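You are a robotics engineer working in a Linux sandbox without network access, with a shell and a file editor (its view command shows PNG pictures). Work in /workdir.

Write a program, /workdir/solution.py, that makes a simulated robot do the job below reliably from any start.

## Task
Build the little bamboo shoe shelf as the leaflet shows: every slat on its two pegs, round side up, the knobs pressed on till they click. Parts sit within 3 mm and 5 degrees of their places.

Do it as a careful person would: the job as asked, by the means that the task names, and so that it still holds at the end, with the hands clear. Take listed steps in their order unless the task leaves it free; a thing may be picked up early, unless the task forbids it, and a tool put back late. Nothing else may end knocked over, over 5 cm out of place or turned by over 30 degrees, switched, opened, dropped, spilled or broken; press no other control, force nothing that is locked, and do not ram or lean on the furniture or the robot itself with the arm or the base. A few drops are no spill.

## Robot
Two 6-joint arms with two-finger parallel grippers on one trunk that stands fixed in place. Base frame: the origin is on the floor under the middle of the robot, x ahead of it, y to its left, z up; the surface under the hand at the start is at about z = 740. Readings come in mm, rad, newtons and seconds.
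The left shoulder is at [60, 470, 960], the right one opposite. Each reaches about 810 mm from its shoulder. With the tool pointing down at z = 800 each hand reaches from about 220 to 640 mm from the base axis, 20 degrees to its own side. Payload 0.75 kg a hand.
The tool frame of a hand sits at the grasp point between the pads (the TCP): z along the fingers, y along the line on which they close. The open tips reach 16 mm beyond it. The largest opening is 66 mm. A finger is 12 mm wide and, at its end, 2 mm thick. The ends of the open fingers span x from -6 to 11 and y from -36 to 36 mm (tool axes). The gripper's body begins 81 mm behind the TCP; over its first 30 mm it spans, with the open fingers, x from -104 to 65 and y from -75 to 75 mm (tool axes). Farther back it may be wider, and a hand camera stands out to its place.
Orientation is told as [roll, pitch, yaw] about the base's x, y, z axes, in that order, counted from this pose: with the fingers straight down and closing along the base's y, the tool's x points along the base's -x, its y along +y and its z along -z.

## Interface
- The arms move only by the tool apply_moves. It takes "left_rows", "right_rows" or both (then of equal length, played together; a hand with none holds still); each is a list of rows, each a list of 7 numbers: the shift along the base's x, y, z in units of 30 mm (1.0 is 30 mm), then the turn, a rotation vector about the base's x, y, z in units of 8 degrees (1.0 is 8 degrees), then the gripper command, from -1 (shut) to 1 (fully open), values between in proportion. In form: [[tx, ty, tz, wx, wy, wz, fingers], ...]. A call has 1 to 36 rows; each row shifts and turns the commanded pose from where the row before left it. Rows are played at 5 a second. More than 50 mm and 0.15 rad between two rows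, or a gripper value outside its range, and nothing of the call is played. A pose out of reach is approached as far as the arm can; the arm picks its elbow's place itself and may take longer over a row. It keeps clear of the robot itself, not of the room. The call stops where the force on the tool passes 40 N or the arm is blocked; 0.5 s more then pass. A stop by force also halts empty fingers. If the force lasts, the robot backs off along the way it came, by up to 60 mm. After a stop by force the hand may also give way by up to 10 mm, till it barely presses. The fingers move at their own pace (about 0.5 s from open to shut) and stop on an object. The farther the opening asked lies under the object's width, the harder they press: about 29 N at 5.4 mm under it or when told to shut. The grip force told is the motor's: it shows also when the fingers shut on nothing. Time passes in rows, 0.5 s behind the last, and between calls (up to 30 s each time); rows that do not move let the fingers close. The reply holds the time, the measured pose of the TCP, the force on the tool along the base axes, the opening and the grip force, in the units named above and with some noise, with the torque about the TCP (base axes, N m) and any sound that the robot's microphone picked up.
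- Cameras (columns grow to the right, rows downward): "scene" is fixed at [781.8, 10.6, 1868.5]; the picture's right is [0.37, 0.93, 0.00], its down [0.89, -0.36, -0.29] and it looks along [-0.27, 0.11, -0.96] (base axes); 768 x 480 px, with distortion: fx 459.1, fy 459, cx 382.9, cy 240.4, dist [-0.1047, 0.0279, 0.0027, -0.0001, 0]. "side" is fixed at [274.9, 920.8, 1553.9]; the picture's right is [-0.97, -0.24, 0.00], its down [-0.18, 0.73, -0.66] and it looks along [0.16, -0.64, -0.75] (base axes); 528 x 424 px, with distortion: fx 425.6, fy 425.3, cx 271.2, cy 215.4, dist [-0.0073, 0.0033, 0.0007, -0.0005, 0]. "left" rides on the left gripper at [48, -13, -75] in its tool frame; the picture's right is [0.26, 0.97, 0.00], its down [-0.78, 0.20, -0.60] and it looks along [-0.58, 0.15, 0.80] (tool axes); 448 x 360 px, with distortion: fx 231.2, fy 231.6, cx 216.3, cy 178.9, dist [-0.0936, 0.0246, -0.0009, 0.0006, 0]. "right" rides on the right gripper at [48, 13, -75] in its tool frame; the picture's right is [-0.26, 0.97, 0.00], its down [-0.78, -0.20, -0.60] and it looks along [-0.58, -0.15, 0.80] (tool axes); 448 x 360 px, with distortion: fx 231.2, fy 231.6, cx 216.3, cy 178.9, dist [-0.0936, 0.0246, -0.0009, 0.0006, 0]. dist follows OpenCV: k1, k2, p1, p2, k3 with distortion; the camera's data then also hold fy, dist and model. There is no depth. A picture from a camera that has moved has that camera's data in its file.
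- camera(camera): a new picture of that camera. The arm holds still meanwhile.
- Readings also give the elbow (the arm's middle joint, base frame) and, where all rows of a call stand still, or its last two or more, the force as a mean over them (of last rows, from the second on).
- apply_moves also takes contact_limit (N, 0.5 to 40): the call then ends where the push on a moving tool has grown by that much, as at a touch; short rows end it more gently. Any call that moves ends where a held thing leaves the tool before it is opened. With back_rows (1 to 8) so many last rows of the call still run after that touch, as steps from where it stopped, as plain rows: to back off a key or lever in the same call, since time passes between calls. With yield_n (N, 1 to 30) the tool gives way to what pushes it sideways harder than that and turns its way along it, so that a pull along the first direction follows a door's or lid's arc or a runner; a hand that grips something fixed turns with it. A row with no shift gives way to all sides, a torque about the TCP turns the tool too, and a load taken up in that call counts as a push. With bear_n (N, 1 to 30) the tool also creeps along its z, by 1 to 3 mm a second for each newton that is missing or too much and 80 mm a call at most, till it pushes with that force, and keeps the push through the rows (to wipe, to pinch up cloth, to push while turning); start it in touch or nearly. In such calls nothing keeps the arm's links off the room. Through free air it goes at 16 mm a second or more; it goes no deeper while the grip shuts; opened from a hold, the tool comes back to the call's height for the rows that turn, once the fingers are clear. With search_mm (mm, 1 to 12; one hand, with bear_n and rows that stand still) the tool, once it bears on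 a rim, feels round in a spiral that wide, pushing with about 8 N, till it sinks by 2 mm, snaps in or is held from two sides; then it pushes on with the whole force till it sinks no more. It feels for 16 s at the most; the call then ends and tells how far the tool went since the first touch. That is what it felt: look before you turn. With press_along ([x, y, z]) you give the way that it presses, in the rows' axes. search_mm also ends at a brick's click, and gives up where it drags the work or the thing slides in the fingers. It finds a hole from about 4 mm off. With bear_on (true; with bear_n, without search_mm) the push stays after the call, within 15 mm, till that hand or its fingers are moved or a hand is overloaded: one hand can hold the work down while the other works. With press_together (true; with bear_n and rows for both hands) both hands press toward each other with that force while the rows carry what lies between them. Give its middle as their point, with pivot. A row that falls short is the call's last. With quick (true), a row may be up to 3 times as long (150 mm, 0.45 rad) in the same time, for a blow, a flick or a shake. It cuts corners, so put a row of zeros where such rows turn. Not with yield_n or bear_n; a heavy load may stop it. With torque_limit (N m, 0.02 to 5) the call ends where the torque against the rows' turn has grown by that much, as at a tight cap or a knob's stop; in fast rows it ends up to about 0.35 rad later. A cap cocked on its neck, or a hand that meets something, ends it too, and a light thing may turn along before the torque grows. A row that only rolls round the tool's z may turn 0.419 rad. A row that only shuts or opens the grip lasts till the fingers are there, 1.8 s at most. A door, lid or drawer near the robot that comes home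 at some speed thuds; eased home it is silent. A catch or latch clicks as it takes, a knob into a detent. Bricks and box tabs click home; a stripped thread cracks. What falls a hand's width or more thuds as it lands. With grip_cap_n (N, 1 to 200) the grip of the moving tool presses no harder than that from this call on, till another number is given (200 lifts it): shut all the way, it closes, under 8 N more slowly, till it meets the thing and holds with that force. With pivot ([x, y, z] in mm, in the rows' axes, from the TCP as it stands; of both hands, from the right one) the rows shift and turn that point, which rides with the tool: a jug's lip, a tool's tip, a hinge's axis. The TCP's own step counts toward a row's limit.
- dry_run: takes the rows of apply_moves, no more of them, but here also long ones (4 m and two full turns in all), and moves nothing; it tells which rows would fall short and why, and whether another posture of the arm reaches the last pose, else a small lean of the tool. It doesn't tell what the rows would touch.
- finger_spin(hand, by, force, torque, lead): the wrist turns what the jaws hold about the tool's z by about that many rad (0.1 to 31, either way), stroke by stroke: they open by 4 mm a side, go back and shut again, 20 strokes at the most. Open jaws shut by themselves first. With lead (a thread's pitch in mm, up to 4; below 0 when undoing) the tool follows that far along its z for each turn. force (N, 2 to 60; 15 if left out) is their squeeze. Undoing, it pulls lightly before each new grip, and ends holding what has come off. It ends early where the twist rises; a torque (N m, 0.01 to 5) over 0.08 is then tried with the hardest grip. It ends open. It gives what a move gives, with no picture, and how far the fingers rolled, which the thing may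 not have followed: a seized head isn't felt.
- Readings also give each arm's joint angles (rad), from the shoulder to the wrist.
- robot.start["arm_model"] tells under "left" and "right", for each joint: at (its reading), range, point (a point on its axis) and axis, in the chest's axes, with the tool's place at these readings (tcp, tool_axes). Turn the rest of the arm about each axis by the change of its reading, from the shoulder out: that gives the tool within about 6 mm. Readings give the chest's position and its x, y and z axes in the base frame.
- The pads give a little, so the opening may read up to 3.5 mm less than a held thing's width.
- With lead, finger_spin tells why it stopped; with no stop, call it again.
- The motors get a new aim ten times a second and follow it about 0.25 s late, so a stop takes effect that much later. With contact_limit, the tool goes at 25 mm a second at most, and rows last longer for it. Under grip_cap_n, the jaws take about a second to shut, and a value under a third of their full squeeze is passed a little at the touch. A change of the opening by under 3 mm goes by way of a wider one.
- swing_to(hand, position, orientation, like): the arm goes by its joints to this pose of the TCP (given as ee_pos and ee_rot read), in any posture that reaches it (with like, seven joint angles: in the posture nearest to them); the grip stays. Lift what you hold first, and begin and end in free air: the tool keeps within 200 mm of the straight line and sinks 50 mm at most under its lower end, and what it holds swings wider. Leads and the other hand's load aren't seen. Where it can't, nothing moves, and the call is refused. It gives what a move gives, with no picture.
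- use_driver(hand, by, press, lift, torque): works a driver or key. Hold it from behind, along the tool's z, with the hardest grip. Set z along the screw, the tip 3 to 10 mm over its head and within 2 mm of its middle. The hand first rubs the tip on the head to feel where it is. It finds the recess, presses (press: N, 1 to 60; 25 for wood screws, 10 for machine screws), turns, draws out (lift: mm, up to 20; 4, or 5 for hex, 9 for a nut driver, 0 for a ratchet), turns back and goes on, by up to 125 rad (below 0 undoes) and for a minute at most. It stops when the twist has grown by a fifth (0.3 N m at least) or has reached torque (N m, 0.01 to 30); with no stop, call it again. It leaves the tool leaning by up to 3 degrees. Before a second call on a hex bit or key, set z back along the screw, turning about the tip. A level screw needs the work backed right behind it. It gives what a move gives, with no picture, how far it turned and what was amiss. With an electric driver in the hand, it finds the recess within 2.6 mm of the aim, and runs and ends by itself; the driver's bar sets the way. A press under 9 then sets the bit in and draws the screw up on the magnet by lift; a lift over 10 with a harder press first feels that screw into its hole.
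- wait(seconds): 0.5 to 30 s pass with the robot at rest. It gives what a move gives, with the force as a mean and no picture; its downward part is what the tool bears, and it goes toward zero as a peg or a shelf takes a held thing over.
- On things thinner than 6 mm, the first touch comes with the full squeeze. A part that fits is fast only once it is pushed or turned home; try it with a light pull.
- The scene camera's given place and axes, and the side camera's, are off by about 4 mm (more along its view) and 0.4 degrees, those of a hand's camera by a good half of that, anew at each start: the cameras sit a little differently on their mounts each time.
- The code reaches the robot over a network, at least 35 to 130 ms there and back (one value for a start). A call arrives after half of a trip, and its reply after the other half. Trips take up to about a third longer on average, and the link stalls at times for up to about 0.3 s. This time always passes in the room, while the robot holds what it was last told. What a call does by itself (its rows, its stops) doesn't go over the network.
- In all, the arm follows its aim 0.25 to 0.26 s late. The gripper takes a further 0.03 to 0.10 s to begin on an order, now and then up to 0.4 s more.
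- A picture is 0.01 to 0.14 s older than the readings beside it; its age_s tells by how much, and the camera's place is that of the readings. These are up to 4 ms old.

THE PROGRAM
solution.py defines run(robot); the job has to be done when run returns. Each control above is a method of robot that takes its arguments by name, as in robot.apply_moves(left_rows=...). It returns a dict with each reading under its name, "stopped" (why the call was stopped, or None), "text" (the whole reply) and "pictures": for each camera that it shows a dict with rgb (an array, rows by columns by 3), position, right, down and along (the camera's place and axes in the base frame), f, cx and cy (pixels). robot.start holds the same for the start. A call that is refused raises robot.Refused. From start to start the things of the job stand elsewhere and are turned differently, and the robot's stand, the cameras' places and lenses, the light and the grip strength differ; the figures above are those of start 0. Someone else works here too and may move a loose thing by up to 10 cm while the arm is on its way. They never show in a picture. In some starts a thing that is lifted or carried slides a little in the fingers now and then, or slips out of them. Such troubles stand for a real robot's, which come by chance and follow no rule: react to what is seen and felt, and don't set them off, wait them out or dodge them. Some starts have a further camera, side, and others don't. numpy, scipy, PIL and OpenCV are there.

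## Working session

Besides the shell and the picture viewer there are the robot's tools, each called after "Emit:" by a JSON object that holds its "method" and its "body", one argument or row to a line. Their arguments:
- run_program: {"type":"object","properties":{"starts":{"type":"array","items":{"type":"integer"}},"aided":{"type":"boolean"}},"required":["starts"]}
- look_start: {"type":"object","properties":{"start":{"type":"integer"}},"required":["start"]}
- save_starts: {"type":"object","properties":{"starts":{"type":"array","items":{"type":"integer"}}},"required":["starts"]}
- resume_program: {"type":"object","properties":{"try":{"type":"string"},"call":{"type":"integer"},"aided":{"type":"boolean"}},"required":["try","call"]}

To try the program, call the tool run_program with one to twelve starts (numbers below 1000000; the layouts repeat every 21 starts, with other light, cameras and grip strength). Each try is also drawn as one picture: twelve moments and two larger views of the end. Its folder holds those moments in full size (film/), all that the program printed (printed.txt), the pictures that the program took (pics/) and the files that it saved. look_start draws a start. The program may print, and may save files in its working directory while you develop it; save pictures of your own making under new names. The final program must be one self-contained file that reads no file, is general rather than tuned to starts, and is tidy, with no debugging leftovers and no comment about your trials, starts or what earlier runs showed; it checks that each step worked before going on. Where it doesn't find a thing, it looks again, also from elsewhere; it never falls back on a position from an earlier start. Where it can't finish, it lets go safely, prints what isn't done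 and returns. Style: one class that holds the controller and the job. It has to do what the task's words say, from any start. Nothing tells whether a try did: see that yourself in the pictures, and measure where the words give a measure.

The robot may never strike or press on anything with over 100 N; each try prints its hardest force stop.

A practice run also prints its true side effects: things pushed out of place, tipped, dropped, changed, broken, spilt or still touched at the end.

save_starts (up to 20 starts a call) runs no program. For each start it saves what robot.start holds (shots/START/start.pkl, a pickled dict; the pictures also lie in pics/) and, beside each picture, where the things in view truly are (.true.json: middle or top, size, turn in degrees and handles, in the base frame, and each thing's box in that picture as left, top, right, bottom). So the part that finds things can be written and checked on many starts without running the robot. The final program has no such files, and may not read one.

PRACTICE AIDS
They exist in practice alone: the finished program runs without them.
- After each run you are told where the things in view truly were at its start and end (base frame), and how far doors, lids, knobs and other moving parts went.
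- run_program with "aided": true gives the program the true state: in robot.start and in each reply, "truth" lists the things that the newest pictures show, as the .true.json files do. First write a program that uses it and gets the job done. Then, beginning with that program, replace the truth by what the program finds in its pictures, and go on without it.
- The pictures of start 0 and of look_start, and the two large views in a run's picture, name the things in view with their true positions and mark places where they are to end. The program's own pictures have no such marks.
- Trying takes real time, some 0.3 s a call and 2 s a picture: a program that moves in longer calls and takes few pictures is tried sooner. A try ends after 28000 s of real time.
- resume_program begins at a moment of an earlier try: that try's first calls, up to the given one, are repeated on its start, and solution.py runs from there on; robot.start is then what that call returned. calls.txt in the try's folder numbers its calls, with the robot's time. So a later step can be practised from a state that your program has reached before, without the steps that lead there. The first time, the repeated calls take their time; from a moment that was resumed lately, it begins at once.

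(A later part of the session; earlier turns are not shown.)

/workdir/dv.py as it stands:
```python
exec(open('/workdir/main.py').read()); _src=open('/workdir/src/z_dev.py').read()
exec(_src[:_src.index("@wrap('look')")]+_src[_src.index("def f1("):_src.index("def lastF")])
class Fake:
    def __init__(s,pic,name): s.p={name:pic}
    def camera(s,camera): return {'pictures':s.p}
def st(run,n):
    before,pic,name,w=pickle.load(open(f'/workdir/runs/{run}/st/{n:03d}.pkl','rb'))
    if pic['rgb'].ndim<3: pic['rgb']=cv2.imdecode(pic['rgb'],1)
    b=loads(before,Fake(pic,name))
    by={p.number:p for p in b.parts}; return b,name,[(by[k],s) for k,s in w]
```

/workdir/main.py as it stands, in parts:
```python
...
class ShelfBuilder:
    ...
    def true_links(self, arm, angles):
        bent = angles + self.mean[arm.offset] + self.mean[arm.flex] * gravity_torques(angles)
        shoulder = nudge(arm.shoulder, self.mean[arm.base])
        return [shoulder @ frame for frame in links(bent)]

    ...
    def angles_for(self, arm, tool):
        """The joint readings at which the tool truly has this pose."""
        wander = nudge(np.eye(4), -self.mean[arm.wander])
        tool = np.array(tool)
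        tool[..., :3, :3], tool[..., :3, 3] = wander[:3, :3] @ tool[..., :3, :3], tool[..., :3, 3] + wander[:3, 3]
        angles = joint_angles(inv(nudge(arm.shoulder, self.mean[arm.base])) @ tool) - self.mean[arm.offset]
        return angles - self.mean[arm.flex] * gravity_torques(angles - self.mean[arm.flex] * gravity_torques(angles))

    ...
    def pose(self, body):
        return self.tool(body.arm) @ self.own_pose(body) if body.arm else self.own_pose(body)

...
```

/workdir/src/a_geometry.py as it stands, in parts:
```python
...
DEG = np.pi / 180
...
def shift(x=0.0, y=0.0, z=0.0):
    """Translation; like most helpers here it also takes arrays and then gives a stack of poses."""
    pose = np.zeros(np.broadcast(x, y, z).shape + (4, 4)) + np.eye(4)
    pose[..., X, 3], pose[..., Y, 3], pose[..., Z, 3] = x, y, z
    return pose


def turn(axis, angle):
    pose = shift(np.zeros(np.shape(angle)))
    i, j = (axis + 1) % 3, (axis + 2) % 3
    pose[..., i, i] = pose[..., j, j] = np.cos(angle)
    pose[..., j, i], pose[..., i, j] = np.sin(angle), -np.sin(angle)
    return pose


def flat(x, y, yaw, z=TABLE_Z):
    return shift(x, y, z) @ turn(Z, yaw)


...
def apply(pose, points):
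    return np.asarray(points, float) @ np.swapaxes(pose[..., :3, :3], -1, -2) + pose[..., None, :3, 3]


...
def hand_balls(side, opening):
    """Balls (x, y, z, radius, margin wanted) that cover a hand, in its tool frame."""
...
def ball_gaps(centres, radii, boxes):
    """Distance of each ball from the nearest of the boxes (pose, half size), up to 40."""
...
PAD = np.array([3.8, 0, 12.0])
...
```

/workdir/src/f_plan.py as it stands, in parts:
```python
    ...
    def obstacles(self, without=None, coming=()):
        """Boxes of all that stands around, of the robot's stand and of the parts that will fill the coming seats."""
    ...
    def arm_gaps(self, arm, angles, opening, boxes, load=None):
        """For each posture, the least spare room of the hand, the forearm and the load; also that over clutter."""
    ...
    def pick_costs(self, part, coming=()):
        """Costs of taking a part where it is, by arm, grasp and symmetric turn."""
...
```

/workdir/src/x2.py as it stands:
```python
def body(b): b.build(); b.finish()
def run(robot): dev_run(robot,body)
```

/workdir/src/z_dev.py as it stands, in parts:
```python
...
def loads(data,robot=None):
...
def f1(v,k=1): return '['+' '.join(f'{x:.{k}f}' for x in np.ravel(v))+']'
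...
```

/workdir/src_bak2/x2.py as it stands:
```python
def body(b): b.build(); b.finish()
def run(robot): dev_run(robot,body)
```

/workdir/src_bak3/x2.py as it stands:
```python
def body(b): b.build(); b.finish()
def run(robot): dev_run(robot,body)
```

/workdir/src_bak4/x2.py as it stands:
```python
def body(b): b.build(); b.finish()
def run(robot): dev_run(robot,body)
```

```bash
cd /workdir && export OMP_NUM_THREADS=1 && cat > t75.py <<'EOF'
exec(open('/workdir/dv.py').read())
b=loads(pickle.load(open('v/simx.pkl','rb'))); arm=b.arms[0]
k=[p for p in b.parts if p.kind=='knob' and b.pose(p)[0,3]>690][0]; t=b.grasps['knob']
print(b.pick_costs(k)[0].min(1))
P=b.pose(k)[:3,3]; d=P-arm.shoulder[:3,3]; az=np.arctan2(d[1],d[0])
for tilt in (47,50,52,54):
    for yaw in (-4,0,4,8):
        T=flat(*P[:2],az+yaw*DEG)@shift(0,0,16)@turn(Y,np.pi-tilt*DEG)@shift(*-PAD); q=b.angles_for(arm,T); q2=b.angles_for(arm,T@shift(z=-55)); q3=b.angles_for(arm,shift(z=38)@T)
        print(tilt,yaw,f1(q,2),'back',f1(q2[[3,4]],2),[f1(b.arm_gaps(arm,x[None],34,b.obstacles(k))[0]) for x in (q,q2,q3)])
B=hand_balls(1,34); C=apply(b.true_links(arm,q)[-1],B[:,:3]); g=np.minimum(ball_gaps(C,B[:,3],b.obstacles(k)),C[:,2]-740-B[:,3])-B[:,4]
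for i in np.argsort(g)[:5]: print(B[i],C[i],g[i])
print(k.home)
EOF
python3 t75.py
```

```text
[inf inf inf inf inf inf inf inf inf inf inf inf inf inf inf]
47 -4 [-0.48 1.22 0.71 -0.18 0.44 0.22] back [-0.28 0.30] ['[-10.0]', '[13.0]', '[27.4]']
47 0 [-0.50 1.22 0.71 -0.02 0.43 0.01] back [-0.01 0.29] ['[-8.9]', '[12.3]', '[27.8]']
47 4 [-0.52 1.22 0.70 0.15 0.44 -0.20] back [0.25 0.30] ['[-7.8]', '[12.6]', '[28.1]']
47 8 [-0.53 1.23 0.68 0.29 0.47 -0.39] back [0.45 0.34] ['[-6.7]', '[12.5]', '[27.6]']
50 -4 [-0.48 1.19 0.79 -0.25 0.33 0.29] back [-0.46 0.20] ['[-14.4]', '[5.0]', '[22.2]']
50 0 [-0.50 1.19 0.79 -0.01 0.32 0.01] back [-0.01 0.18] ['[-12.6]', '[4.4]', '[22.6]']
50 4 [-0.52 1.19 0.78 0.22 0.33 -0.27] back [0.43 0.20] ['[-10.9]', '[4.9]', '[23.1]']
50 8 [-0.54 1.20 0.77 0.41 0.37 -0.51] back [0.70 0.26] ['[-9.5]', '[4.3]', '[23.0]']
52 -4 [-0.48 1.18 0.83 -0.32 0.27 0.36] back [-0.74 0.15] ['[-16.6]', '[-0.4]', '[18.7]']
52 0 [-0.50 1.18 0.84 -0.01 0.25 0.00] back [0.00 0.11] ['[-14.3]', '[-0.9]', '[19.2]']
52 4 [-0.52 1.18 0.83 0.29 0.27 -0.35] back [0.71 0.15] ['[-12.2]', '[-0.3]', '[19.7]']
52 8 [-0.54 1.19 0.81 0.52 0.31 -0.62] back [0.97 0.22] ['[-10.6]', '[-1.1]', '[20.1]']
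54 -4 [-0.48 1.17 0.87 -0.44 0.21 0.48] back [-1.35 0.11] ['[-17.8]', '[-5.8]', '[15.2]']
54 0 [-0.50 1.17 0.87 -0.01 0.19 0.00] back [0.10 0.05] ['[-15.0]', '[-6.1]', '[15.8]']
54 4 [-0.52 1.17 0.87 0.42 0.21 -0.47] back [1.30 0.12] ['[-13.3]', '[-5.5]', '[16.4]']
54 8 [-0.54 1.18 0.85 0.69 0.26 -0.79] back [1.33 0.20] ['[-12.9]', '[-6.5]', '[17.0]']
[ 53. -13. -82.  20.   5.] [595.02 149.5  771.45] -12.89284896850586
[ 18. -31. -56.  12.   1.] [627.75 118.13 784.48] 6.697040557861328
[ 35. -13. -98.  18.   5.] [592.81 150.32 795.41] 7.253545761108398
[ 8.  18.  15.5  1.   1. ] [704.55 141.84 750.54] 8.543258668249905
[  8.  -18.   15.5   1.    1. ] [692.01 108.1  750.54] 8.543296028372993
[[  1.    -0.    -0.   695.64]
 [  0.     1.     0.   129.46]
 [  0.    -0.     1.   740.  ]
 [  0.     0.     0.     1.  ]]
```

```bash
cd /workdir && ls && wc -l src/*.py && cat mk.sh rs.sh && cat x2.py
```

```text
__pycache__
ba0.py
ba1.py
core.py
dv.py
e.py
full.py
hold.py
k1.pkl
k2.pkl
k3.pkl
lg.sh
lib0.py
main.py
mk.sh
mont.py
o1.txt
o2.txt
ov.py
p1.pkl
p2.pkl
pics
q1.pkl
q2.pkl
rs.sh
runs
shots
sim.py
sm.py
solution.py
src
src_bak1
src_bak2
src_bak3
src_bak4
start0
sub.py
t1.py
t10.py
t11.py
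t12.py
t13.py
t14.py
t15.py
t16.py
t17.py
t18.py
t19.py
t2.py
t20.py
t21.py
t22.py
t23.py
t24.py
t25.py
t26.py
t27.py
t3.py
t30.py
t31.py
t32.py
t33.py
t34.py
t35.py
t36.py
t37.py
t38.py
t39.py
t4.py
t40.py
t41.py
t42.py
t43.py
t44.py
t45.py
t46.py
t47.py
t48.py
t49.py
t5.py
t50.py
t51.py
t52.py
t53.py
t54.py
t55.py
t56.py
t57.py
t58.py
t59.py
t6.pkl
t6.py
t60.py
t61.py
t62.py
t63.py
t64.py
t65.py
t66.py
t67.py
t68.py
t69.py
t7.py
t70.py
t71.py
t72.py
t73.py
t74.py
t75.py
t8.py
t9.py
v
vis.py
   301 src/a_geometry.py
   242 src/b_vision.py
   345 src/c_state.py
    98 src/d_motion.py
    84 src/e_survey.py
   225 src/f_plan.py
   367 src/g_job.py
    13 src/x1.py
     2 src/x2.py
    15 src/x3.py
     4 src/x4.py
    12 src/x5.py
   118 src/z_dev.py
  1826 total
#!/bin/bash
cd /workdir/src; cat [a-h]_*.py > ../main.py; cat ../main.py z_dev.py $1 > ../solution.py; python3 -m py_compile ../solution.py
#!/bin/bash
cat > src/x4.py <<EOT
def body(b):
    b.assemble()
    b.finish()
def run(robot): resume(robot,'$1',body)
EOT
./mk.sh x4.pycat: x2.py: No such file or directory
```

```bash
cd /workdir && cat src/a_geometry.py
```

```text
"""Builds the little bamboo shoe shelf with two soft arms.

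The arms' readings are too rough for pegs and holes, so every picture is compared, edge by edge,
with models of the parts. One Kalman filter keeps the poses of the parts, the mounts of the cameras
and the errors of the arms. Lengths are in mm, angles in rad, poses are 4 x 4 matrices.
"""
from itertools import product
from types import SimpleNamespace as Record

import cv2
import numpy as np
from numpy.linalg import inv, norm, solve
from scipy.ndimage import gaussian_filter1d
from scipy.optimize import linear_sum_assignment
from scipy.spatial import ConvexHull
from scipy.spatial.transform import Rotation

X, Y, Z = range(3)
DEG = np.pi / 180
TABLE_Z = 740.0

# A part's origin is the middle of its underside. Slats run along x, rails along y, posts along z.
RAIL_X, HOLE_Y, PEG_PITCH = 68.0, 145.0, 50.0
FRAME_TOP, RAIL_TOP, SLAT_TOP, PEG_LENGTH = 35.8, 19.8, 8.4, 10.3
POST_FOOT, POST_SHOULDER, POST_LENGTH = 18.0, 128.0, 163.5
HOLDER_PITCH, HOLDER_TOP = 56.0, 25.0
WIDTH = {"slat": 23.4, "rail": 26.5, "post": 23.1, "knob": 22.5}
MARKS = {"slat": [(-RAIL_X, 0, 0), (RAIL_X, 0, 0)], "rail": [(0, -HOLE_Y, 0), (0, HOLE_Y, 0)],
         "post": [(0, 0, 0)], "knob": [(0, 0, 0)]}

UPPER_ARM, ELBOW_OFFSET, FOREARM, HAND_LENGTH = 300.0, 59.5, 300.0, 199.7
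STRAIGHT_ELBOW = np.arctan2(ELBOW_OFFSET, UPPER_ARM)
JOINT_LOW = np.array([-2.9, -1.4, STRAIGHT_ELBOW + 0.33, -2.9, 0.08, -2.98])
JOINT_HIGH = np.array([2.9, 1.19, 2.9, 2.9, 2.13, 2.98])
JOINT_SLACK = np.array([0.06, 0.01, 0.06, 0.06, 0.05, 0.05])
FRICTION = np.array([3.3, 21, 6, 3, 4, 5]) / 1000
RUN_UP = np.array([4, 14, 9, 7, 7, 7]) / 1000
FULL_OPENING = 66.0


# ---------------------------------------------------------------- poses

def shift(x=0.0, y=0.0, z=0.0):
    """Translation; like most helpers here it also takes arrays and then gives a stack of poses."""
    pose = np.zeros(np.broadcast(x, y, z).shape + (4, 4)) + np.eye(4)
    pose[..., X, 3], pose[..., Y, 3], pose[..., Z, 3] = x, y, z
    return pose


def turn(axis, angle):
    pose = shift(np.zeros(np.shape(angle)))
    i, j = (axis + 1) % 3, (axis + 2) % 3
    pose[..., i, i] = pose[..., j, j] = np.cos(angle)
    pose[..., j, i], pose[..., i, j] = np.sin(angle), -np.sin(angle)
    return pose


def flat(x, y, yaw, z=TABLE_Z):
    return shift(x, y, z) @ turn(Z, yaw)


def heading(pose):
    return np.arctan2(pose[1, 0] - pose[0, 1], pose[0, 0] + pose[1, 1])


def apply(pose, points):
    return np.asarray(points, float) @ np.swapaxes(pose[..., :3, :3], -1, -2) + pose[..., None, :3, 3]


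def nudge(pose, step):
    """Shifts a pose by step[:3] and turns it about its own origin by the rotation vector step[3:]."""
    step = np.asarray(step, float)
    result = shift(*(pose[:3, 3] + step[..., :3]).T)
    result[..., :3, :3] = Rotation.from_rotvec(step[..., 3:]).as_matrix() @ pose[:3, :3]
    return result


def gap(goal, pose):
    """The step that nudges pose onto goal."""
    return np.r_[goal[:3, 3] - pose[:3, 3], Rotation.from_matrix(goal[:3, :3] @ pose[:3, :3].T).as_rotvec()]


def to_twist(point, axes=np.eye(3)):
    """Maps a small step, taken at a point in the given axes, to a twist about the base's origin."""
    return np.block([[axes, np.cross(point, axes.T).T], [np.zeros((3, 3)), axes]])


def unit(vectors):
    return vectors / norm(vectors, axis=-1, keepdims=True)


# ---------------------------------------------------------------- arm

def links(angles):
    """Frames of the six joints and of the tool, seen from the shoulder."""
    offsets = [shift(), shift(), shift(ELBOW_OFFSET, 0, UPPER_ARM), shift(z=FOREARM), shift(), shift()]
    frames = [shift()]
    for offset, axis, angle in zip(offsets, (Z, Y, Y, Z, Y, Z), np.moveaxis(angles, -1, 0)):
        frames.append(frames[-1] @ offset @ turn(axis, angle))
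    return frames[1:] + [frames[-1] @ shift(z=HAND_LENGTH)]


def joint_angles(tool):
    """Angles, elbow up, that give this tool pose as seen from the shoulder."""
    x, y, z = np.moveaxis(tool[..., :3, 3] - HAND_LENGTH * tool[..., :3, 2], -1, 0)
    upper = np.hypot(UPPER_ARM, ELBOW_OFFSET)
    bend = np.arccos(np.clip((x * x + y * y + z * z - upper ** 2 - FOREARM ** 2) / (2 * upper * FOREARM), -1, 1))
    waist = np.arctan2(y, x)
    lean = np.arctan2(np.hypot(x, y), z) - np.arctan2(FOREARM * np.sin(bend), upper + FOREARM * np.cos(bend))
    wrist = turn(Y, -lean - bend) @ turn(Z, -waist) @ tool
    return np.stack([waist, lean - STRAIGHT_ELBOW, bend + STRAIGHT_ELBOW,
                     np.arctan2(wrist[..., 1, 2], wrist[..., 0, 2]), np.arccos(np.clip(wrist[..., 2, 2], -1, 1)),
                     np.arctan2(wrist[..., 2, 1], -wrist[..., 2, 0])], -1)


def joint_axes(frames):
    return [frame[..., :3, axis] for frame, axis in zip(frames, (Z, Y, Y, Z, Y, Z))]


def gravity_torques(angles):
    """Rough torques (N m) that the arm's own weight puts on its joints."""
    frames = links(angles)
    places, axes = np.stack([frame[..., :3, 3] for frame in frames[:6]], -2), np.stack(joint_axes(frames), -2)
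    centres = np.stack([places[..., 1:3, :].mean(-2), places[..., 2:4, :].mean(-2), places[..., 4, :],
                        apply(frames[6], [[-10, 0, -85]])[..., 0, :]], -2)
    borne = 0.00981 * np.array([0.8, 0.8, 0.6, 0.55]) * (np.arange(6)[:, None] <= [1, 2, 4, 5])
    levers = borne @ centres - borne.sum(1)[:, None] * places
    return axes[..., Y] * levers[..., X] - axes[..., X] * levers[..., Y]


def hand_balls(side, opening):
    """Balls (x, y, z, radius, margin wanted) that cover a hand, in its tool frame."""
    finger = [(x, y, z, radius, 1) for xs, y, z, radius in (
        ((0, 8), 1, 15.5, 1), ((-1.5, 8.5), 2.6, 9, 2.2), ((-3, 8.5), 4.5, 2, 3.5), ((-4.5, 9), 6.5, -7, 4.5),
        ((-7, 10.5), 9, -19, 6), ((-12, 13), 13, -34, 9), ((-15, 18), 14, -56, 12)) for x in xs]
    balls = [(x, way * (y + opening / 2), z, radius, margin) for x, y, z, radius, margin in finger for way in (-1, 1)]
    balls += [(x, y, -91, 20, 5) for x in (-12, 12) for y in (-60, -30, 0, 30, 60)]
    balls += [(-82, 0, -103, 30, 5), (-50, 0, -100, 22, 5), (53, -13 * side, -82, 20, 5), (35, -13 * side, -98, 18, 5)]
    return np.array(balls + [(0, 0, z, 42, 8) for z in (-135, -168, -200)], float)


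def ball_gaps(centres, radii, boxes):
    """Distance of each ball from the nearest of the boxes (pose, half size), up to 40."""
    points = np.ascontiguousarray(centres.reshape(-1, 3).T, np.float32)
    nearest = np.full(points.shape[1], 1000, np.float32)
    low, high = points.min(1) - 40 - radii.max(), points.max(1) + 40 + radii.max()
    for pose, half in boxes:
        extent = np.abs(pose[:3, :3]) @ half
        if (pose[:3, 3] + extent > low).all() and (pose[:3, 3] - extent < high).all():
            back = inv(pose).astype(np.float32)
            beyond = np.abs(back[:3, :3] @ points + back[:3, 3:]) - half.astype(np.float32)[:, None]
            outside = np.sqrt(np.square(np.maximum(beyond, 0)).sum(0))
            nearest = np.minimum(nearest, outside + np.minimum(beyond.max(0), 0))
    return np.minimum(nearest.reshape(centres.shape[:-1]) - radii, 40)


# ---------------------------------------------------------------- ways to hold the parts

PAD = np.array([3.8, 0, 12.0])
FINGER_END = 16.5
BACK_OFF = 55.0
RELAY_COST = 8.0


def grasp_table(kind):
    """Tool poses in the part's frame, as approached and as held once the jaws have squared the part up.

    A tilt turns the tool about its closing line; a skew or lean turns that line, for parts at the edge of reach.
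    """
    options = {
        "slat": [*product(range(-60, 61, 15), (-36, -24, -12, 0, 12, 24, 33, 40), [0], [0]),
                 *product(range(-60, 61, 30), (-36, 24, 33, 40), (-44, -32, -20, 20, 32, 44), [0])],
        "rail": [*product(range(-75, 76, 15), (-36, -24, -12, 0, 12, 24, 33, 40), [0], [0]),
                 *product(range(-75, 76, 25), (-36, 24, 33, 40), [0], (-18, -12, -6, 6, 12, 18))],
        "post": [*product([112], (-66, -56, -46, 0, 10, 19), [0], [0]), *product([95], (0, 12, 24), [0], [0]),
                 *product([78], (12, 24, 32), [0], [0])],
        "knob": [*product([10], (-36, -24, -12, 0, 12, 24, 32, 38), [0], [0]),
                 *product([16], (-42, 44, 47, 50, 52, 54, 56), [0], [0])],
    }[kind]
    offset, tilt, skew, lean = (np.array(options) * [1, DEG, DEG, DEG]).T
    opening = (WIDTH[kind] + 12 * np.abs(np.sin(skew))) / np.cos(skew) + 11
    down = turn(Y, np.pi - tilt)
    if kind in ("post", "knob"):
        held = approach = shift(z=offset) @ down @ shift(*-PAD)
        cost = np.square(tilt / 0.5) if kind == "knob" else np.square(tilt / 0.7) + (112 - offset) / 40
    else:
        spot = turn(Z, np.pi / 2 * (kind == "rail")) @ shift(offset, 0, 1.2 + 2 * (kind == "rail") + 5 * abs(np.sin(tilt)))
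        tip = down @ shift(-PAD[X], 0, -FINGER_END)
        held = spot @ tip
        approach = spot @ shift(z=opening / 2 * np.abs(np.sin(lean))) @ turn(Z, skew) @ turn(X, lean) @ tip
        cost = np.square(tilt / 0.45) + np.square((offset + 30 * (kind == "slat")) / 45)
        cost += 3 * ((skew != 0) | (lean != 0)) + np.square(skew / 0.4) + np.square(lean / 0.15)
    spins = turn(Z, np.arange(0, 360, {"post": 15, "knob": 7.5}.get(kind, 180)) * DEG)
    # Seen at a low angle, a rail hides its posts.
    blind = np.square(np.maximum(tilt - 0.2, 0) / 0.13) * (kind == "rail")
    return Record(approach=approach, held=held, opening=opening, cost=cost, blind=blind, skew=skew, lean=lean, spins=spins)


# ---------------------------------------------------------------- models of the parts

TABLE, DARK, LIGHT, PEG, HOLE, POST, KNOB, BLOCK, FINGER, LINE = range(10)
COLOURS = np.array([(128, 128, 128), (125, 62, 27), (200, 142, 60), (167, 130, 77), (32, 20, 12),
                    (150, 88, 32), (62, 38, 30), (170, 132, 82), (34, 34, 34), (32, 20, 12)], float)


def contrast(inner, outer):
    """Channel weights that best tell two colours apart under changing light; zeros if they look alike."""
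    spread = sum(colour[:, :, None] * colour[:, None] for colour in (inner, outer)) / 16 + 64 * np.eye(3) + 64
    weights = solve(spread, (inner - outer)[..., None])[..., 0]
    strength = (weights * (inner - outer)).sum(1, keepdims=True)
    return weights * (strength > 3) / np.maximum(strength, 3)


def lathe(profile, x=0.0, y=0.0, z=0.0, sides=16):
    stretch = 2 / (1 + np.cos(np.pi / sides))
    return np.array([(x + stretch * radius * np.cos(angle), y + stretch * radius * np.sin(angle), z + height)
                     for radius, height in profile for angle in np.arange(sides) * 2 * np.pi / sides])


def beam(profile, half_length, axis, across=0.0, z=0.0):
    points = np.array([(end * half_length, across + side * width, z + height)
                       for width, height in profile for side in (-1, 1) for end in (-1, 1)])
    return points if axis == X else points[:, [1, 0, 2]]


def rail_solids(x=0.0, z=0.0):
    profile = [(12.6, 0), (13.23, 0.64), (13.23, 13.5), (12.3, 16.2), (10.6, 17.3), (2, 19.6)]
    holes = [(lathe([(6.4, 19.5), (6.4, 19.7)], x, end * HOLE_Y, z, 20), HOLE) for end in (-1, 1)]
    pegs = [(lathe([(2.82, 18.8), (2.82, 28.1), (2.0, 30.05)], x, k * PEG_PITCH, z, 12), PEG) for k in range(-2, 3)]
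    return [(beam(profile, 161.5, Y, x, z), DARK)] + holes + pegs


def finger_solids(way):
    blade = [(x, y, 16) for x in (-1.1, 8.7) for y in (0, 1.8)]
    blade += [(x, y, -38) for x in (-19.4, 20.5) for y in (4.7, 21.8)]
    root = [(x, y, z) for x, z in ((22, -34), (30, -45), (30, -58), (24, -90), (-27, -90), (-27, -50), (-21, -34))
            for y in (4, 25)]
    return [(np.array(blade) * [1, way, 1], FINGER), (np.array(root, float) * [1, way, 1], None)]


def box_balls(centre, half):
    """Balls (x, y, z, radius, margin wanted) in a row along a box."""
    radius, way = np.median(half), np.eye(3)[half.argmax()]
    length = half.max() - radius
    return [(*(centre + way * at), radius, 2) for at in np.linspace(-length, length, 2 + int(length / 9))]


def model(solids, boxes=()):
    """A shape made of convex solids (corners, material), with points along all edges that may show.

    A solid without material only hides things; light bamboo has dark ends. The boxes (centre, half size) are what the hands avoid.
    """
    shape = Record(solids=[], boxes=np.array(boxes, float).reshape(-1, 2, 3))
    samples = []
    for number, (corners, material) in enumerate(solids):
        hull = ConvexHull(corners)
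        centre = (corners.min(0) + corners.max(0)) / 2
        shape.solids.append(Record(planes=np.unique(hull.equations.round(4), axis=0), corners=corners,
                                   centre=centre, radius=norm(corners - centre, axis=1).max(),
                                   material=FINGER if material is None else material))
        normals, girth = hull.equations[:, :3], np.median(np.ptp(corners, axis=0))
        for face, corner in product(range(len(normals)), range(3)):
            other = hull.neighbors[face, corner]
            start, end = corners[np.delete(hull.simplices[face], corner)]
            length = norm(end - start)
            if material is not None and other > face and length > 0.5 and normals[face] @ normals[other] < 0.99999:
                count = max(1, round(length / 1.5))
                sides = [DARK if material == LIGHT and abs(normals[k, X]) > 0.99 else material for k in (face, other)]
                samples += [np.r_[start + (k + 0.5) / count * (end - start), (end - start) / length,
                                  normals[face], normals[other], number, *sides, girth] for k in range(count)]
    shape.samples, shape.balls = np.array(samples), np.array([ball for box in shape.boxes for ball in box_balls(*box)])
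    return shape


def models():
    cross_bar = [(14, 0), (14.6, 0.64), (14.6, 11.2), (12.7, 13.2), (9.3, 14.1)]
    slat = [(11.7, 0), (11.7, 5.03), (10.05, 6.8), (7, 7.7), (2, 8.37)]
    post = [(lathe([(11.85, POST_FOOT), (11.85, 126.2)], sides=24), POST),
            (lathe([(10.9, 127.6), (10.9, 127.7)], sides=24), KNOB),
            (lathe([(12.15, 87.05), (12.15, 87.15)], sides=24), LINE),
            (lathe([(5.44, 128.3), (5.44, 160.25), (3.6, POST_LENGTH)]), PEG),
            (lathe([(3.76, 0), (5.33, 3.8), (5.33, POST_FOOT + 1)]), PEG)]
    return {
        "frame": model(rail_solids(-RAIL_X, 15.7) + rail_solids(RAIL_X, 15.7)
                       + [(beam(cross_bar, 93.7, X, end * HOLE_Y), DARK) for end in (-1, 1)],
                       [box for way in (-1, 1) for box in (((way * RAIL_X, 0, 18), (13.5, 162, 18)),
                                                           ((way * RAIL_X, 0, 41), (3, 103, 5)),
                                                           ((0, way * HOLE_Y, 8), (94, 15, 8)))]),
        "rail": model(rail_solids(), [((0, 0, 10), (13.3, 162, 10)), ((0, 0, 25), (3, 103, 5))]),
        "slat": model([(beam(slat, 84.8, X), LIGHT)]
                      + [(lathe([(3.33, 8.2), (3.33, 8.5)], end * RAIL_X), HOLE) for end in (-1, 1)],
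                      [((0, 0, 4.2), (85, 11.7, 4.2))]),
        "post": model(post, [((0, 0, 72), (11.5, 11.5, 54)), ((0, 0, 82), (5.4, 5.4, 82))]),
        "knob": model([(lathe([(11.73, 0), (11.73, 19.5), (7.05, 26)], sides=24), KNOB)],
                      [((0, 0, 13), (11.4, 11.4, 13))]),
        "holder": model([(beam([(33.7, 0), (33.7, HOLDER_TOP)], 111, Y), BLOCK)], [((0, 0, 12.5), (34, 111, 12.5))]),
        "finger-": model(finger_solids(-1)),
        "finger+": model(finger_solids(1)),
    }
```

```bash
cd /workdir && cat src/b_vision.py src/d_motion.py
```

```text
# ---------------------------------------------------------------- pictures

def camera_pose(picture):
    left, _, right = np.linalg.svd(np.c_[picture["right"], picture["down"], picture["along"]])
    pose = shift(*picture["position"])
    pose[:3, :3] = left @ right
    return pose


def project(picture, points):
    """Pixels of points given in the camera's frame; those behind it or far aside land off the picture."""
    depth = np.maximum(points[..., 2], 1.0)
    x, y = (np.clip(points[..., axis] / depth, -1.6, 1.6) for axis in (X, Y))
    k1, k2, p1, p2, k3 = picture.get("dist", np.zeros(5))
    r2 = x * x + y * y
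    radial = 1 + k1 * r2 + k2 * r2 ** 2 + k3 * r2 ** 3
    column = picture["f"] * (x * radial + 2 * p1 * x * y + p2 * (r2 + 2 * x * x)) + picture["cx"]
    row = picture.get("fy", picture["f"]) * (y * radial + p1 * (r2 + 2 * y * y) + 2 * p2 * x * y) + picture["cy"]
    return np.where(((points[..., 2] > 12) & (r2 < 2.2))[..., None], np.stack([column, row], -1), -1000.0)


def inside(picture, pixels, border=0):
    return ((pixels >= border) & (pixels <= np.array(picture["rgb"].shape[1::-1]) - 1 - border)).all(-1)


def sample(image, pixels):
    pixels = pixels.astype(np.float32)
    return cv2.remap(image, pixels[..., 0], pixels[..., 1], cv2.INTER_LINEAR, borderMode=cv2.BORDER_REPLICATE)


def balanced(picture, camera):
    """The picture scaled so that the table is middle grey, and the colours that the materials then have."""
    image = picture["rgb"].astype(np.float32)
    pixels = project(picture, apply(inv(camera), [*product(range(270, 690, 12), range(-500, 600, 12), [TABLE_Z])]))
    columns, rows = pixels[inside(picture, pixels)].astype(int).T
    colours = image[rows, columns]
    colours = colours[(np.ptp(colours, axis=1) < 0.25 * colours.max(1)) & (colours.max(1) > 65)]
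    table = np.median(colours, axis=0) if len(colours) > 20 else np.percentile(image, 70, axis=(0, 1))
    # Where the table is burnt out, the black fingers tell the exposure.
    exposure = np.where(table < 250, table / 128, max(2.0, np.percentile(image, 10) / 32))
    return image * (128 / table).astype(np.float32), np.minimum(COLOURS * exposure, 255) * 128 / table


def first_hits(eye, rays, owners, scene):
    """Distance and material of the first solid along each ray, apart from the ray's own solid."""
    depth, material = np.full(len(rays), 1e5), np.full(len(rays), TABLE)
    for number, (shape, pose) in enumerate(scene):
        origin, ways = apply(inv(pose), [eye])[0], rays @ pose[:3, :3]
        for index, solid in enumerate(shape.solids):
            centre = solid.centre - origin
            near = centre @ centre - (ways @ centre) ** 2 < solid.radius ** 2
            near = np.flatnonzero(near & (owners != 100 * number + index))
            if len(near):
                slope = ways[near] @ solid.planes[:, :3].T + 1e-12
                reach = -(solid.planes[:, :3] @ origin + solid.planes[:, 3]) / slope
                enter, leave = np.where(slope < 0, reach, 0).max(1), np.where(slope >= 0, reach, 1e5).min(1)
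                hit = (enter < leave) & (enter < depth[near])
                depth[near[hit]], material[near[hit]] = enter[hit], solid.material
    return depth.reshape(3, -1), material.reshape(3, -1)


def pick_out(edges, which):
    return Record(**{name: values[which] for name, values in vars(edges).items()})


def outline(view, camera, scene, spacing=3, only=None):
    """Points on the visible outlines of the scene's (shape, pose) pairs, some pixels apart."""
    picture, rows = view.picture, [np.zeros((0, 16))]
    for number, (shape, pose) in enumerate(scene):
        if only is None or number in only:
            relative = inv(camera) @ pose
            sight = shape.samples[:, :3] - inv(relative)[:3, 3]
            first, second = ((sight * shape.samples[:, k:k + 3]).sum(1) < 0 for k in (6, 9))
            rim = (first != second) & (shape.samples[:, 15] * picture["f"] > 4 * norm(sight, axis=1))
            found, outward = shape.samples[rim], unit(np.cross(shape.samples[rim, 3:6], sight[rim]))
            outward *= np.sign((outward * (found[:, 6:9] + found[:, 9:12])).sum(1))[:, None]
            rows.append(np.c_[found[:, :3], apply(relative, found[:, :3]), found[:, 3:6] @ relative[:3, :3].T,
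                              outward @ relative[:3, :3].T, np.full(len(found), number), found[:, 12],
                              np.where(first[rim], found[:, 13], found[:, 14]), np.abs(found[:, 3:6]).argmax(1)])
    rows = np.vstack(rows)
    rows = rows[inside(picture, project(picture, rows[:, 3:6]), 5)]
    cells = np.c_[project(picture, rows[:, 3:6]) // spacing, rows[:, 12:14]]
    rows = rows[np.unique(cells @ [1e9, 1e6, 1e3, 1], return_index=True)[1]]
    local, seen, tangent, outward = rows[:, :3], rows[:, 3:6], rows[:, 6:9], rows[:, 9:12]
    owner, solid, material, direction = rows[:, 12:].astype(int).T
    pixel, distance = project(picture, seen), norm(seen, axis=1)
    normal = unit(project(picture, seen + 0.05 * tangent) - pixel)[:, ::-1] * [1, -1]
    normal *= np.sign((normal * (project(picture, seen + 0.05 * outward) - pixel)).sum(1))[:, None]
    aside = outward * (2.5 * distance / picture["f"])[:, None]
    rays = unit(np.vstack([seen, seen + aside, seen - aside])) @ camera[:3, :3].T
    depth, behind = first_hits(camera[:3, 3], rays, np.tile(100 * owner + solid, 3), scene)
    weights = contrast(view.palette[material], view.palette[behind[1]])
    clear = (depth[0] > distance - 1.2) & (depth[1:].min(0) > distance * (1 - 7 / picture["f"]) - 6)
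    # From close by, a knob's glossy side mirrors the table, which hides its lower rim.
    clear &= weights.any(1) & ((material != KNOB) | (local[:, Z] > 0.1) | (distance > 120))
    # Against a rail, one side of a peg can't be told from its shading.
    group = np.unique(100 * owner + solid, return_inverse=True)[1]
    lopsided = np.hypot(*(np.bincount(group, clear * way) for way in normal.T)) > 0.6 * np.bincount(group, clear)
    clear &= ~lopsided[group] | (material != PEG) | (behind[1] != DARK)
    return pick_out(Record(local=local, pixel=pixel, normal=normal, weights=weights, owner=owner,
                           material=material, behind=behind[1], direction=direction, scale=picture["f"] / distance), clear)


def shaded(colours, seen):
    """The colours, dimmed to the brightness of those seen."""
    return colours * np.clip((seen * colours).sum(1) / np.square(colours).sum(1), 0.15, 1.2)[:, None]


def edge_offsets(view, edges, pixels, reach):
    """How far along its normal each edge really lies (pixels), and how clearly it shows (0 to 1)."""
    steps = np.arange(-4 - np.ceil(reach.max()), 5 + np.ceil(reach.max()))
    line = pixels[:, None] + steps[:, None] * edges.normal[:, None]
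    tangent = edges.normal[:, None, ::-1] * [1, -1]
    colours = sum(sample(view.image, line + k * tangent) for k in (-1, 0, 1)) / 3
    each, inner, outer = np.arange(len(line)), view.palette[edges.material], view.palette[edges.behind]
    # Where only the table is expected behind an edge, anything may be there: go by the colour that is seen.
    seen = colours[each, np.searchsorted(steps, reach + 1.5)]
    outer = np.where(((edges.behind == TABLE) & contrast(inner, seen).any(1))[:, None], seen, outer)
    in_shade = [shaded(colour, colours[:, np.searchsorted(steps, at)]) for colour, at in ((inner, -2), (outer, 2))]
    slope = -4 * gaussian_filter1d(colours, 1.0, axis=1, order=1, mode="nearest")
    drop = np.maximum(*((slope * contrast(*pair)[:, None]).sum(2) for pair in ((inner, outer), in_shade)))
    lines = edges.material == LINE
    drop[lines] = 8 * gaussian_filter1d(np.log(colours[lines].sum(2) + 20), 1.0, axis=1, order=2, mode="nearest")
    before, at, after, steps = drop[:, :-2], drop[:, 1:-1], drop[:, 2:], steps[1:-1]
    peak = (at >= before) & (at > after) & (at > 0.15) & (np.abs(steps) <= reach[:, None] + 0.5)
    score = peak * at * np.exp(-0.5 * (steps / reach[:, None]) ** 2)
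    best = each, score.argmax(1)
    fraction = 0.5 * (before - after)[best] / np.minimum((before - 2 * at + after)[best], -1e-6)
    return steps[best[1]] + np.clip(fraction, -1, 1), (score[best] > 0) * np.minimum(at[best] / 0.8, 1)


def edge_scores(view, edges, pixels, blur):
    """How well the edges agree with the blurred picture, for each of many guesses at their pixels."""
    if blur not in view.gradients:
        view.gradients[blur] = np.gradient(cv2.GaussianBlur(view.image, (0, 0), blur), axis=(1, 0))
    drop = -sum((sample(gradient, pixels) * (edges.weights * edges.normal[:, [axis]]).astype(np.float32)).sum(-1)
                for axis, gradient in enumerate(view.gradients[blur]))
    return (np.clip(2.5 * np.hypot(blur, 1.2) * drop, -0.3, 0.8) * inside(view.picture, pixels)).mean(-1)


def pixel_slopes(view, camera, points, normals):
    """How a twist of the points in the base frame moves their pixels along the normals."""
    seen = apply(inv(camera), points)
    pixels = project(view.picture, seen)
    slopes = np.stack([((project(view.picture, seen + 0.01 * axis) - pixels) * normals).sum(1) * 100
                       for axis in camera[:3, :3]], 1)
    return pixels, np.c_[slopes, np.cross(points, slopes)]


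# ---------------------------------------------------------------- the table seen from above

CELL = 2.5
MAP_X, MAP_Y = np.mgrid[180:860:CELL, -780:780:CELL]
# Colour from above, height of the top, footprint (x, y, half x, half y) and the yaws to try.
PATTERNS = {
    "frame": ((135, 80, 50), 28, [(way * RAIL_X, 0, 13, 162) for way in (-1, 1)]
              + [(0, way * HOLE_Y, 94, 14) for way in (-1, 1)], np.arange(-40, 41, 2) * DEG),
    "holder": ((165, 122, 80), 25, [(0, 0, 34, 111)], np.arange(-90, 90, 4) * DEG),
    "rail": ((135, 80, 50), 14, [(0, 0, 13, 162)], np.arange(-90, 90, 2) * DEG),
    "slat": ((200, 145, 84), 6, [(0, 0, 85, 11.7)], np.arange(-90, 90, 3) * DEG),
    "knob": ((68, 44, 36), 15, [(0, 0, 10.5, 10.5)], [0.0]),
}


def map_pixels(view, camera, height):
    return project(view.picture, apply(inv(camera), np.dstack([MAP_X, MAP_Y, 0 * MAP_X + TABLE_Z + height])))


def likeness(image, colour):
    """How much each pixel looks like this colour, allowing for shade and gloss (0 to 1)."""
    error = image - colour
    spread = np.outer(colour, colour) / 36 + 18 ** 2 + 64 * np.eye(3)
    return np.exp(-(((error @ inv(spread)) * error).sum(-1) / 9) ** 2).astype(np.float32)


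def on_map(array, points):
    cells = np.round((points[..., :2] - [MAP_X[0, 0], MAP_Y[0, 0]]) / CELL).astype(int)
    cells = np.clip(cells, 0, np.array(array.shape) - 1)
    return array[cells[..., 0], cells[..., 1]]


def footprint(rectangles, yaw, grow):
    """Mask of rectangles (x, y, half x, half y), grown and turned, with the origin in its middle."""
    cells = int(max(np.hypot(abs(x) + half_x, abs(y) + half_y) for x, y, half_x, half_y in rectangles) / CELL) + 8
    u, v = np.mgrid[-cells:cells + 1, -cells:cells + 1] * CELL
    u, v = u * np.cos(yaw) + v * np.sin(yaw), v * np.cos(yaw) - u * np.sin(yaw)
    return np.any([(abs(u - x) <= half_x + grow) & (abs(v - y) <= half_y + grow)
                   for x, y, half_x, half_y in rectangles], axis=0)


def match(plan, rectangles, yaws, surround=1.0):
    """For each cell the best score, and its yaw, of a pattern that is filled inside and empty around."""
    best, best_yaw = np.full(plan.shape, -1.0), np.zeros(plan.shape)
    for yaw in yaws:
        core = footprint(rectangles, yaw, -2)
        ring = footprint(rectangles, yaw, 10) & ~footprint(rectangles, yaw, 4)
        kernel = (core / core.sum() - surround * ring / ring.sum()).astype(np.float32)
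        score = cv2.filter2D(plan, -1, kernel, borderType=cv2.BORDER_CONSTANT)
        best_yaw[score > best], best = yaw, np.maximum(best, score)
    return best, best_yaw


def peaks(score, yaws, count, floor, apart=14):
    """Poses on the table at the highest peaks of a score."""
    score, poses = score.copy(), []
    while len(poses) < count and score.max() > floor:
        cell = np.unravel_index(score.argmax(), score.shape)
        poses.append(flat(MAP_X[cell], MAP_Y[cell], yaws[cell]))
        score[np.hypot(MAP_X - MAP_X[cell], MAP_Y - MAP_Y[cell]) < apart] = -1
    return poses


def covered(view, camera, scene):
    """Mask of the picture's pixels that the scene's (shape, pose) pairs take up."""
    mask = np.zeros(view.image.shape[:2], np.float32)
    for shape, pose in scene:
        for solid in shape.solids:
            pixels = project(view.picture, apply(inv(camera) @ pose, solid.corners))
            if pixels.min() > -1000:
                cv2.fillConvexPoly(mask, cv2.convexHull(pixels.round().astype(np.int32)), 1)
    return mask


def leaflet_boxes(view, camera):
    """Boxes (pose, half size) for the white leaflets, which lean away from the robot."""
    pixels = map_pixels(view, camera, 16)
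    image = sample(view.image, pixels)
    paper = (image.min(2) > 150) & (np.ptp(image, axis=2) < 0.26 * image.max(2)) & inside(view.picture, pixels)
    paper = cv2.morphologyEx((paper & (MAP_X > 560)).astype(np.uint8), cv2.MORPH_OPEN, np.ones((3, 3), np.uint8))
    boxes = []
    for contour in cv2.findContours(paper, cv2.RETR_EXTERNAL, cv2.CHAIN_APPROX_SIMPLE)[0]:
        hull = cv2.approxPolyDP(cv2.convexHull(contour), 3, True)[:, 0]
        corners = np.c_[MAP_X[hull[:, 1], 0], MAP_Y[0, hull[:, 0]]]
        sides = [(a, b) for a, b in zip(corners, np.roll(corners, 1, 0))
                 if abs(b[1] - a[1]) > max(90, 1.5 * abs(b[0] - a[0])) and a[0] + b[0] < 2 * corners[:, 0].mean()]
        if sides and cv2.contourArea(hull) > 1200:
            a, b = max(sides, key=lambda side: norm(side[1] - side[0]))
            foot = flat(*(a + b) / 2, np.arctan((a[0] - b[0]) / (b[1] - a[1])), TABLE_Z + 16)
            boxes.append((foot @ turn(Y, 30 * DEG) @ shift(12, 0, 140), np.array([16, norm(b - a) / 2 + 8, 160])))
    return boxes


    # ------------------------------------------------------------ moving

    @staticmethod
    def read_tool(reply, name):
        roll, pitch, yaw = reply[name + "_ee_rot"]
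        return shift(*reply[name + "_ee_pos"]) @ turn(Z, yaw) @ turn(Y, pitch) @ turn(X, roll) @ turn(Y, np.pi)

    def note_tool(self, arm, reading):
        """Takes in a new reading; the part of the arm's error that no model explains drifts with the way gone."""
        way = gap(reading, arm.shoulder @ links(arm.angles)[-1])
        kept = np.exp(-norm(way[:3]) / 200 - norm(way[3:]))
        self.mean[arm.wander] *= kept
        self.cov[arm.wander] *= kept
        self.cov[:, arm.wander] *= kept
        self.cov[arm.wander, arm.wander] += (1 - kept ** 2) * np.diag(np.square(ARM_WANDER))
        arm.angles = joint_angles(inv(arm.shoulder) @ reading)

    def play(self, arm, commands, rest=2, **options):
        """Commands these tool poses, one a row, then rests; raises Trouble if the call is cut short."""
        commands, arm.parked = list(commands) + [commands[-1]] * rest, False
        for first in range(0, len(commands), 36):
            rows = []
            for command in commands[first:first + 36]:
                step, arm.command = gap(command, arm.command), command
                rows.append([*step[:3] / 30, *step[3:] / (8 * DEG), 2 * arm.asked / FULL_OPENING - 1])
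            reply = self.robot.apply_moves(**{arm.name + "_rows": np.array(rows).tolist()}, **options)
            reading, arm.opening = self.read_tool(reply, arm.name), reply[arm.name + "_opening"]
            self.heard += reply.get("heard", "")
            for finger, way in zip(arm.fingers, (-1, 1)):
                finger.home = shift(y=way * arm.opening / 2)
            cut_short = reply["stopped"] or next((key for key in reply if "out of reach" in key), None)
            if cut_short:
                arm.command, arm.way = reading, np.zeros(6)
            self.note_tool(arm, reading)
            if cut_short:
                raise Trouble(f"the {arm.name} arm stopped: {cut_short}")
        return reply

    def follow(self, arm, waypoints, pace=28.0):
        """Moves through joint readings, at so many mm a row, with each joint's aim set ahead by its friction."""
        path, last = [joint_angles(inv(arm.shoulder) @ arm.command)], arm.angles
        for waypoint in waypoints:
            moving = np.abs(waypoint - last) > 0.4 * np.minimum(FRICTION, 0.004)
            way = np.where(moving, np.sign(waypoint - last), arm.way)
            path += self.between(path[-1], path[-1] + (way - arm.way) * FRICTION, 15)
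            path += self.between(path[-1], path[-1] + moving * (waypoint - last), pace)
            arm.way, last = way, np.where(moving, waypoint, last)
        return self.play(arm, arm.shoulder @ links(np.array(path[1:] or path))[-1], rest=1)

    @staticmethod
    def between(start, end, pace):
        """Joint angles after start up to end, close enough together to be rows."""
        if np.abs(end - start).max() < 1e-5:
            return []
        tools = links(np.linspace(start, end, 11))[-1]
        steps = np.array([gap(b, a) for a, b in zip(tools, tools[1:])])
        count = 10 * max(norm(steps[:, :3], axis=1).max() / pace, norm(steps[:, 3:], axis=1).max() / 0.125)
        return list(np.linspace(start, end, int(count) + 2)[1:])

    def straight_to(self, arm, tool, pace=10.0):
        """Moves the tool along a straight line to a pose nearby."""
        now = self.tool(arm)
        step = gap(tool, now)
        pieces = 1 + int(norm(step[:3]) // 45)
        waypoints = self.angles_for(arm, nudge(now, np.outer(np.arange(1, pieces + 1) / pieces, step)))
        return self.follow(arm, np.clip(waypoints, JOINT_LOW - JOINT_SLACK, JOINT_HIGH + JOINT_SLACK), pace)

    @staticmethod
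    def within_reach(arm, angles):
        if (np.minimum(angles - JOINT_LOW, JOINT_HIGH - angles) < -JOINT_SLACK).any():
            raise Trouble(f"the {arm.name} arm can't reach")
        return angles

    def miss(self, arm, tool, points):
        """How far these points of the tool frame are from where they belong; height counts less."""
        error = apply(tool, points) - apply(self.tool(arm), points)
        return max(norm(error[:, :2], axis=1).max(), 0.35 * np.abs(error[:, Z]).max())

    def ease_to(self, arm, tool, points, tolerance, tries):
        """Comes down to a pose till it is within tolerance; the same run-up each time makes friction repeat."""
        aim = goal = self.within_reach(arm, self.angles_for(arm, tool))
        way = np.where(self.angles_for(arm, shift(z=-5) @ tool) >= goal, 1, -1)
        for attempt in range(tries):
            self.follow(arm, [aim - way * RUN_UP, aim], 3)
            if self.miss(arm, tool, points) < tolerance:
                break
            aim = goal + (attempt + 1) / (attempt + 4) * (arm.angles - goal)

    def set_opening(self, arm, opening):
        arm.asked = opening
        return self.play(arm, [arm.command], rest=3)

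    def park(self, arm):
        """Swings the arm out to its own side, clear of the work and of the view from above."""
        if not arm.parked:
            self.travel(arm, np.array([1.35 * arm.side, -0.3, 1.75, 0, 1.69, 0]))
            arm.parked = True
```

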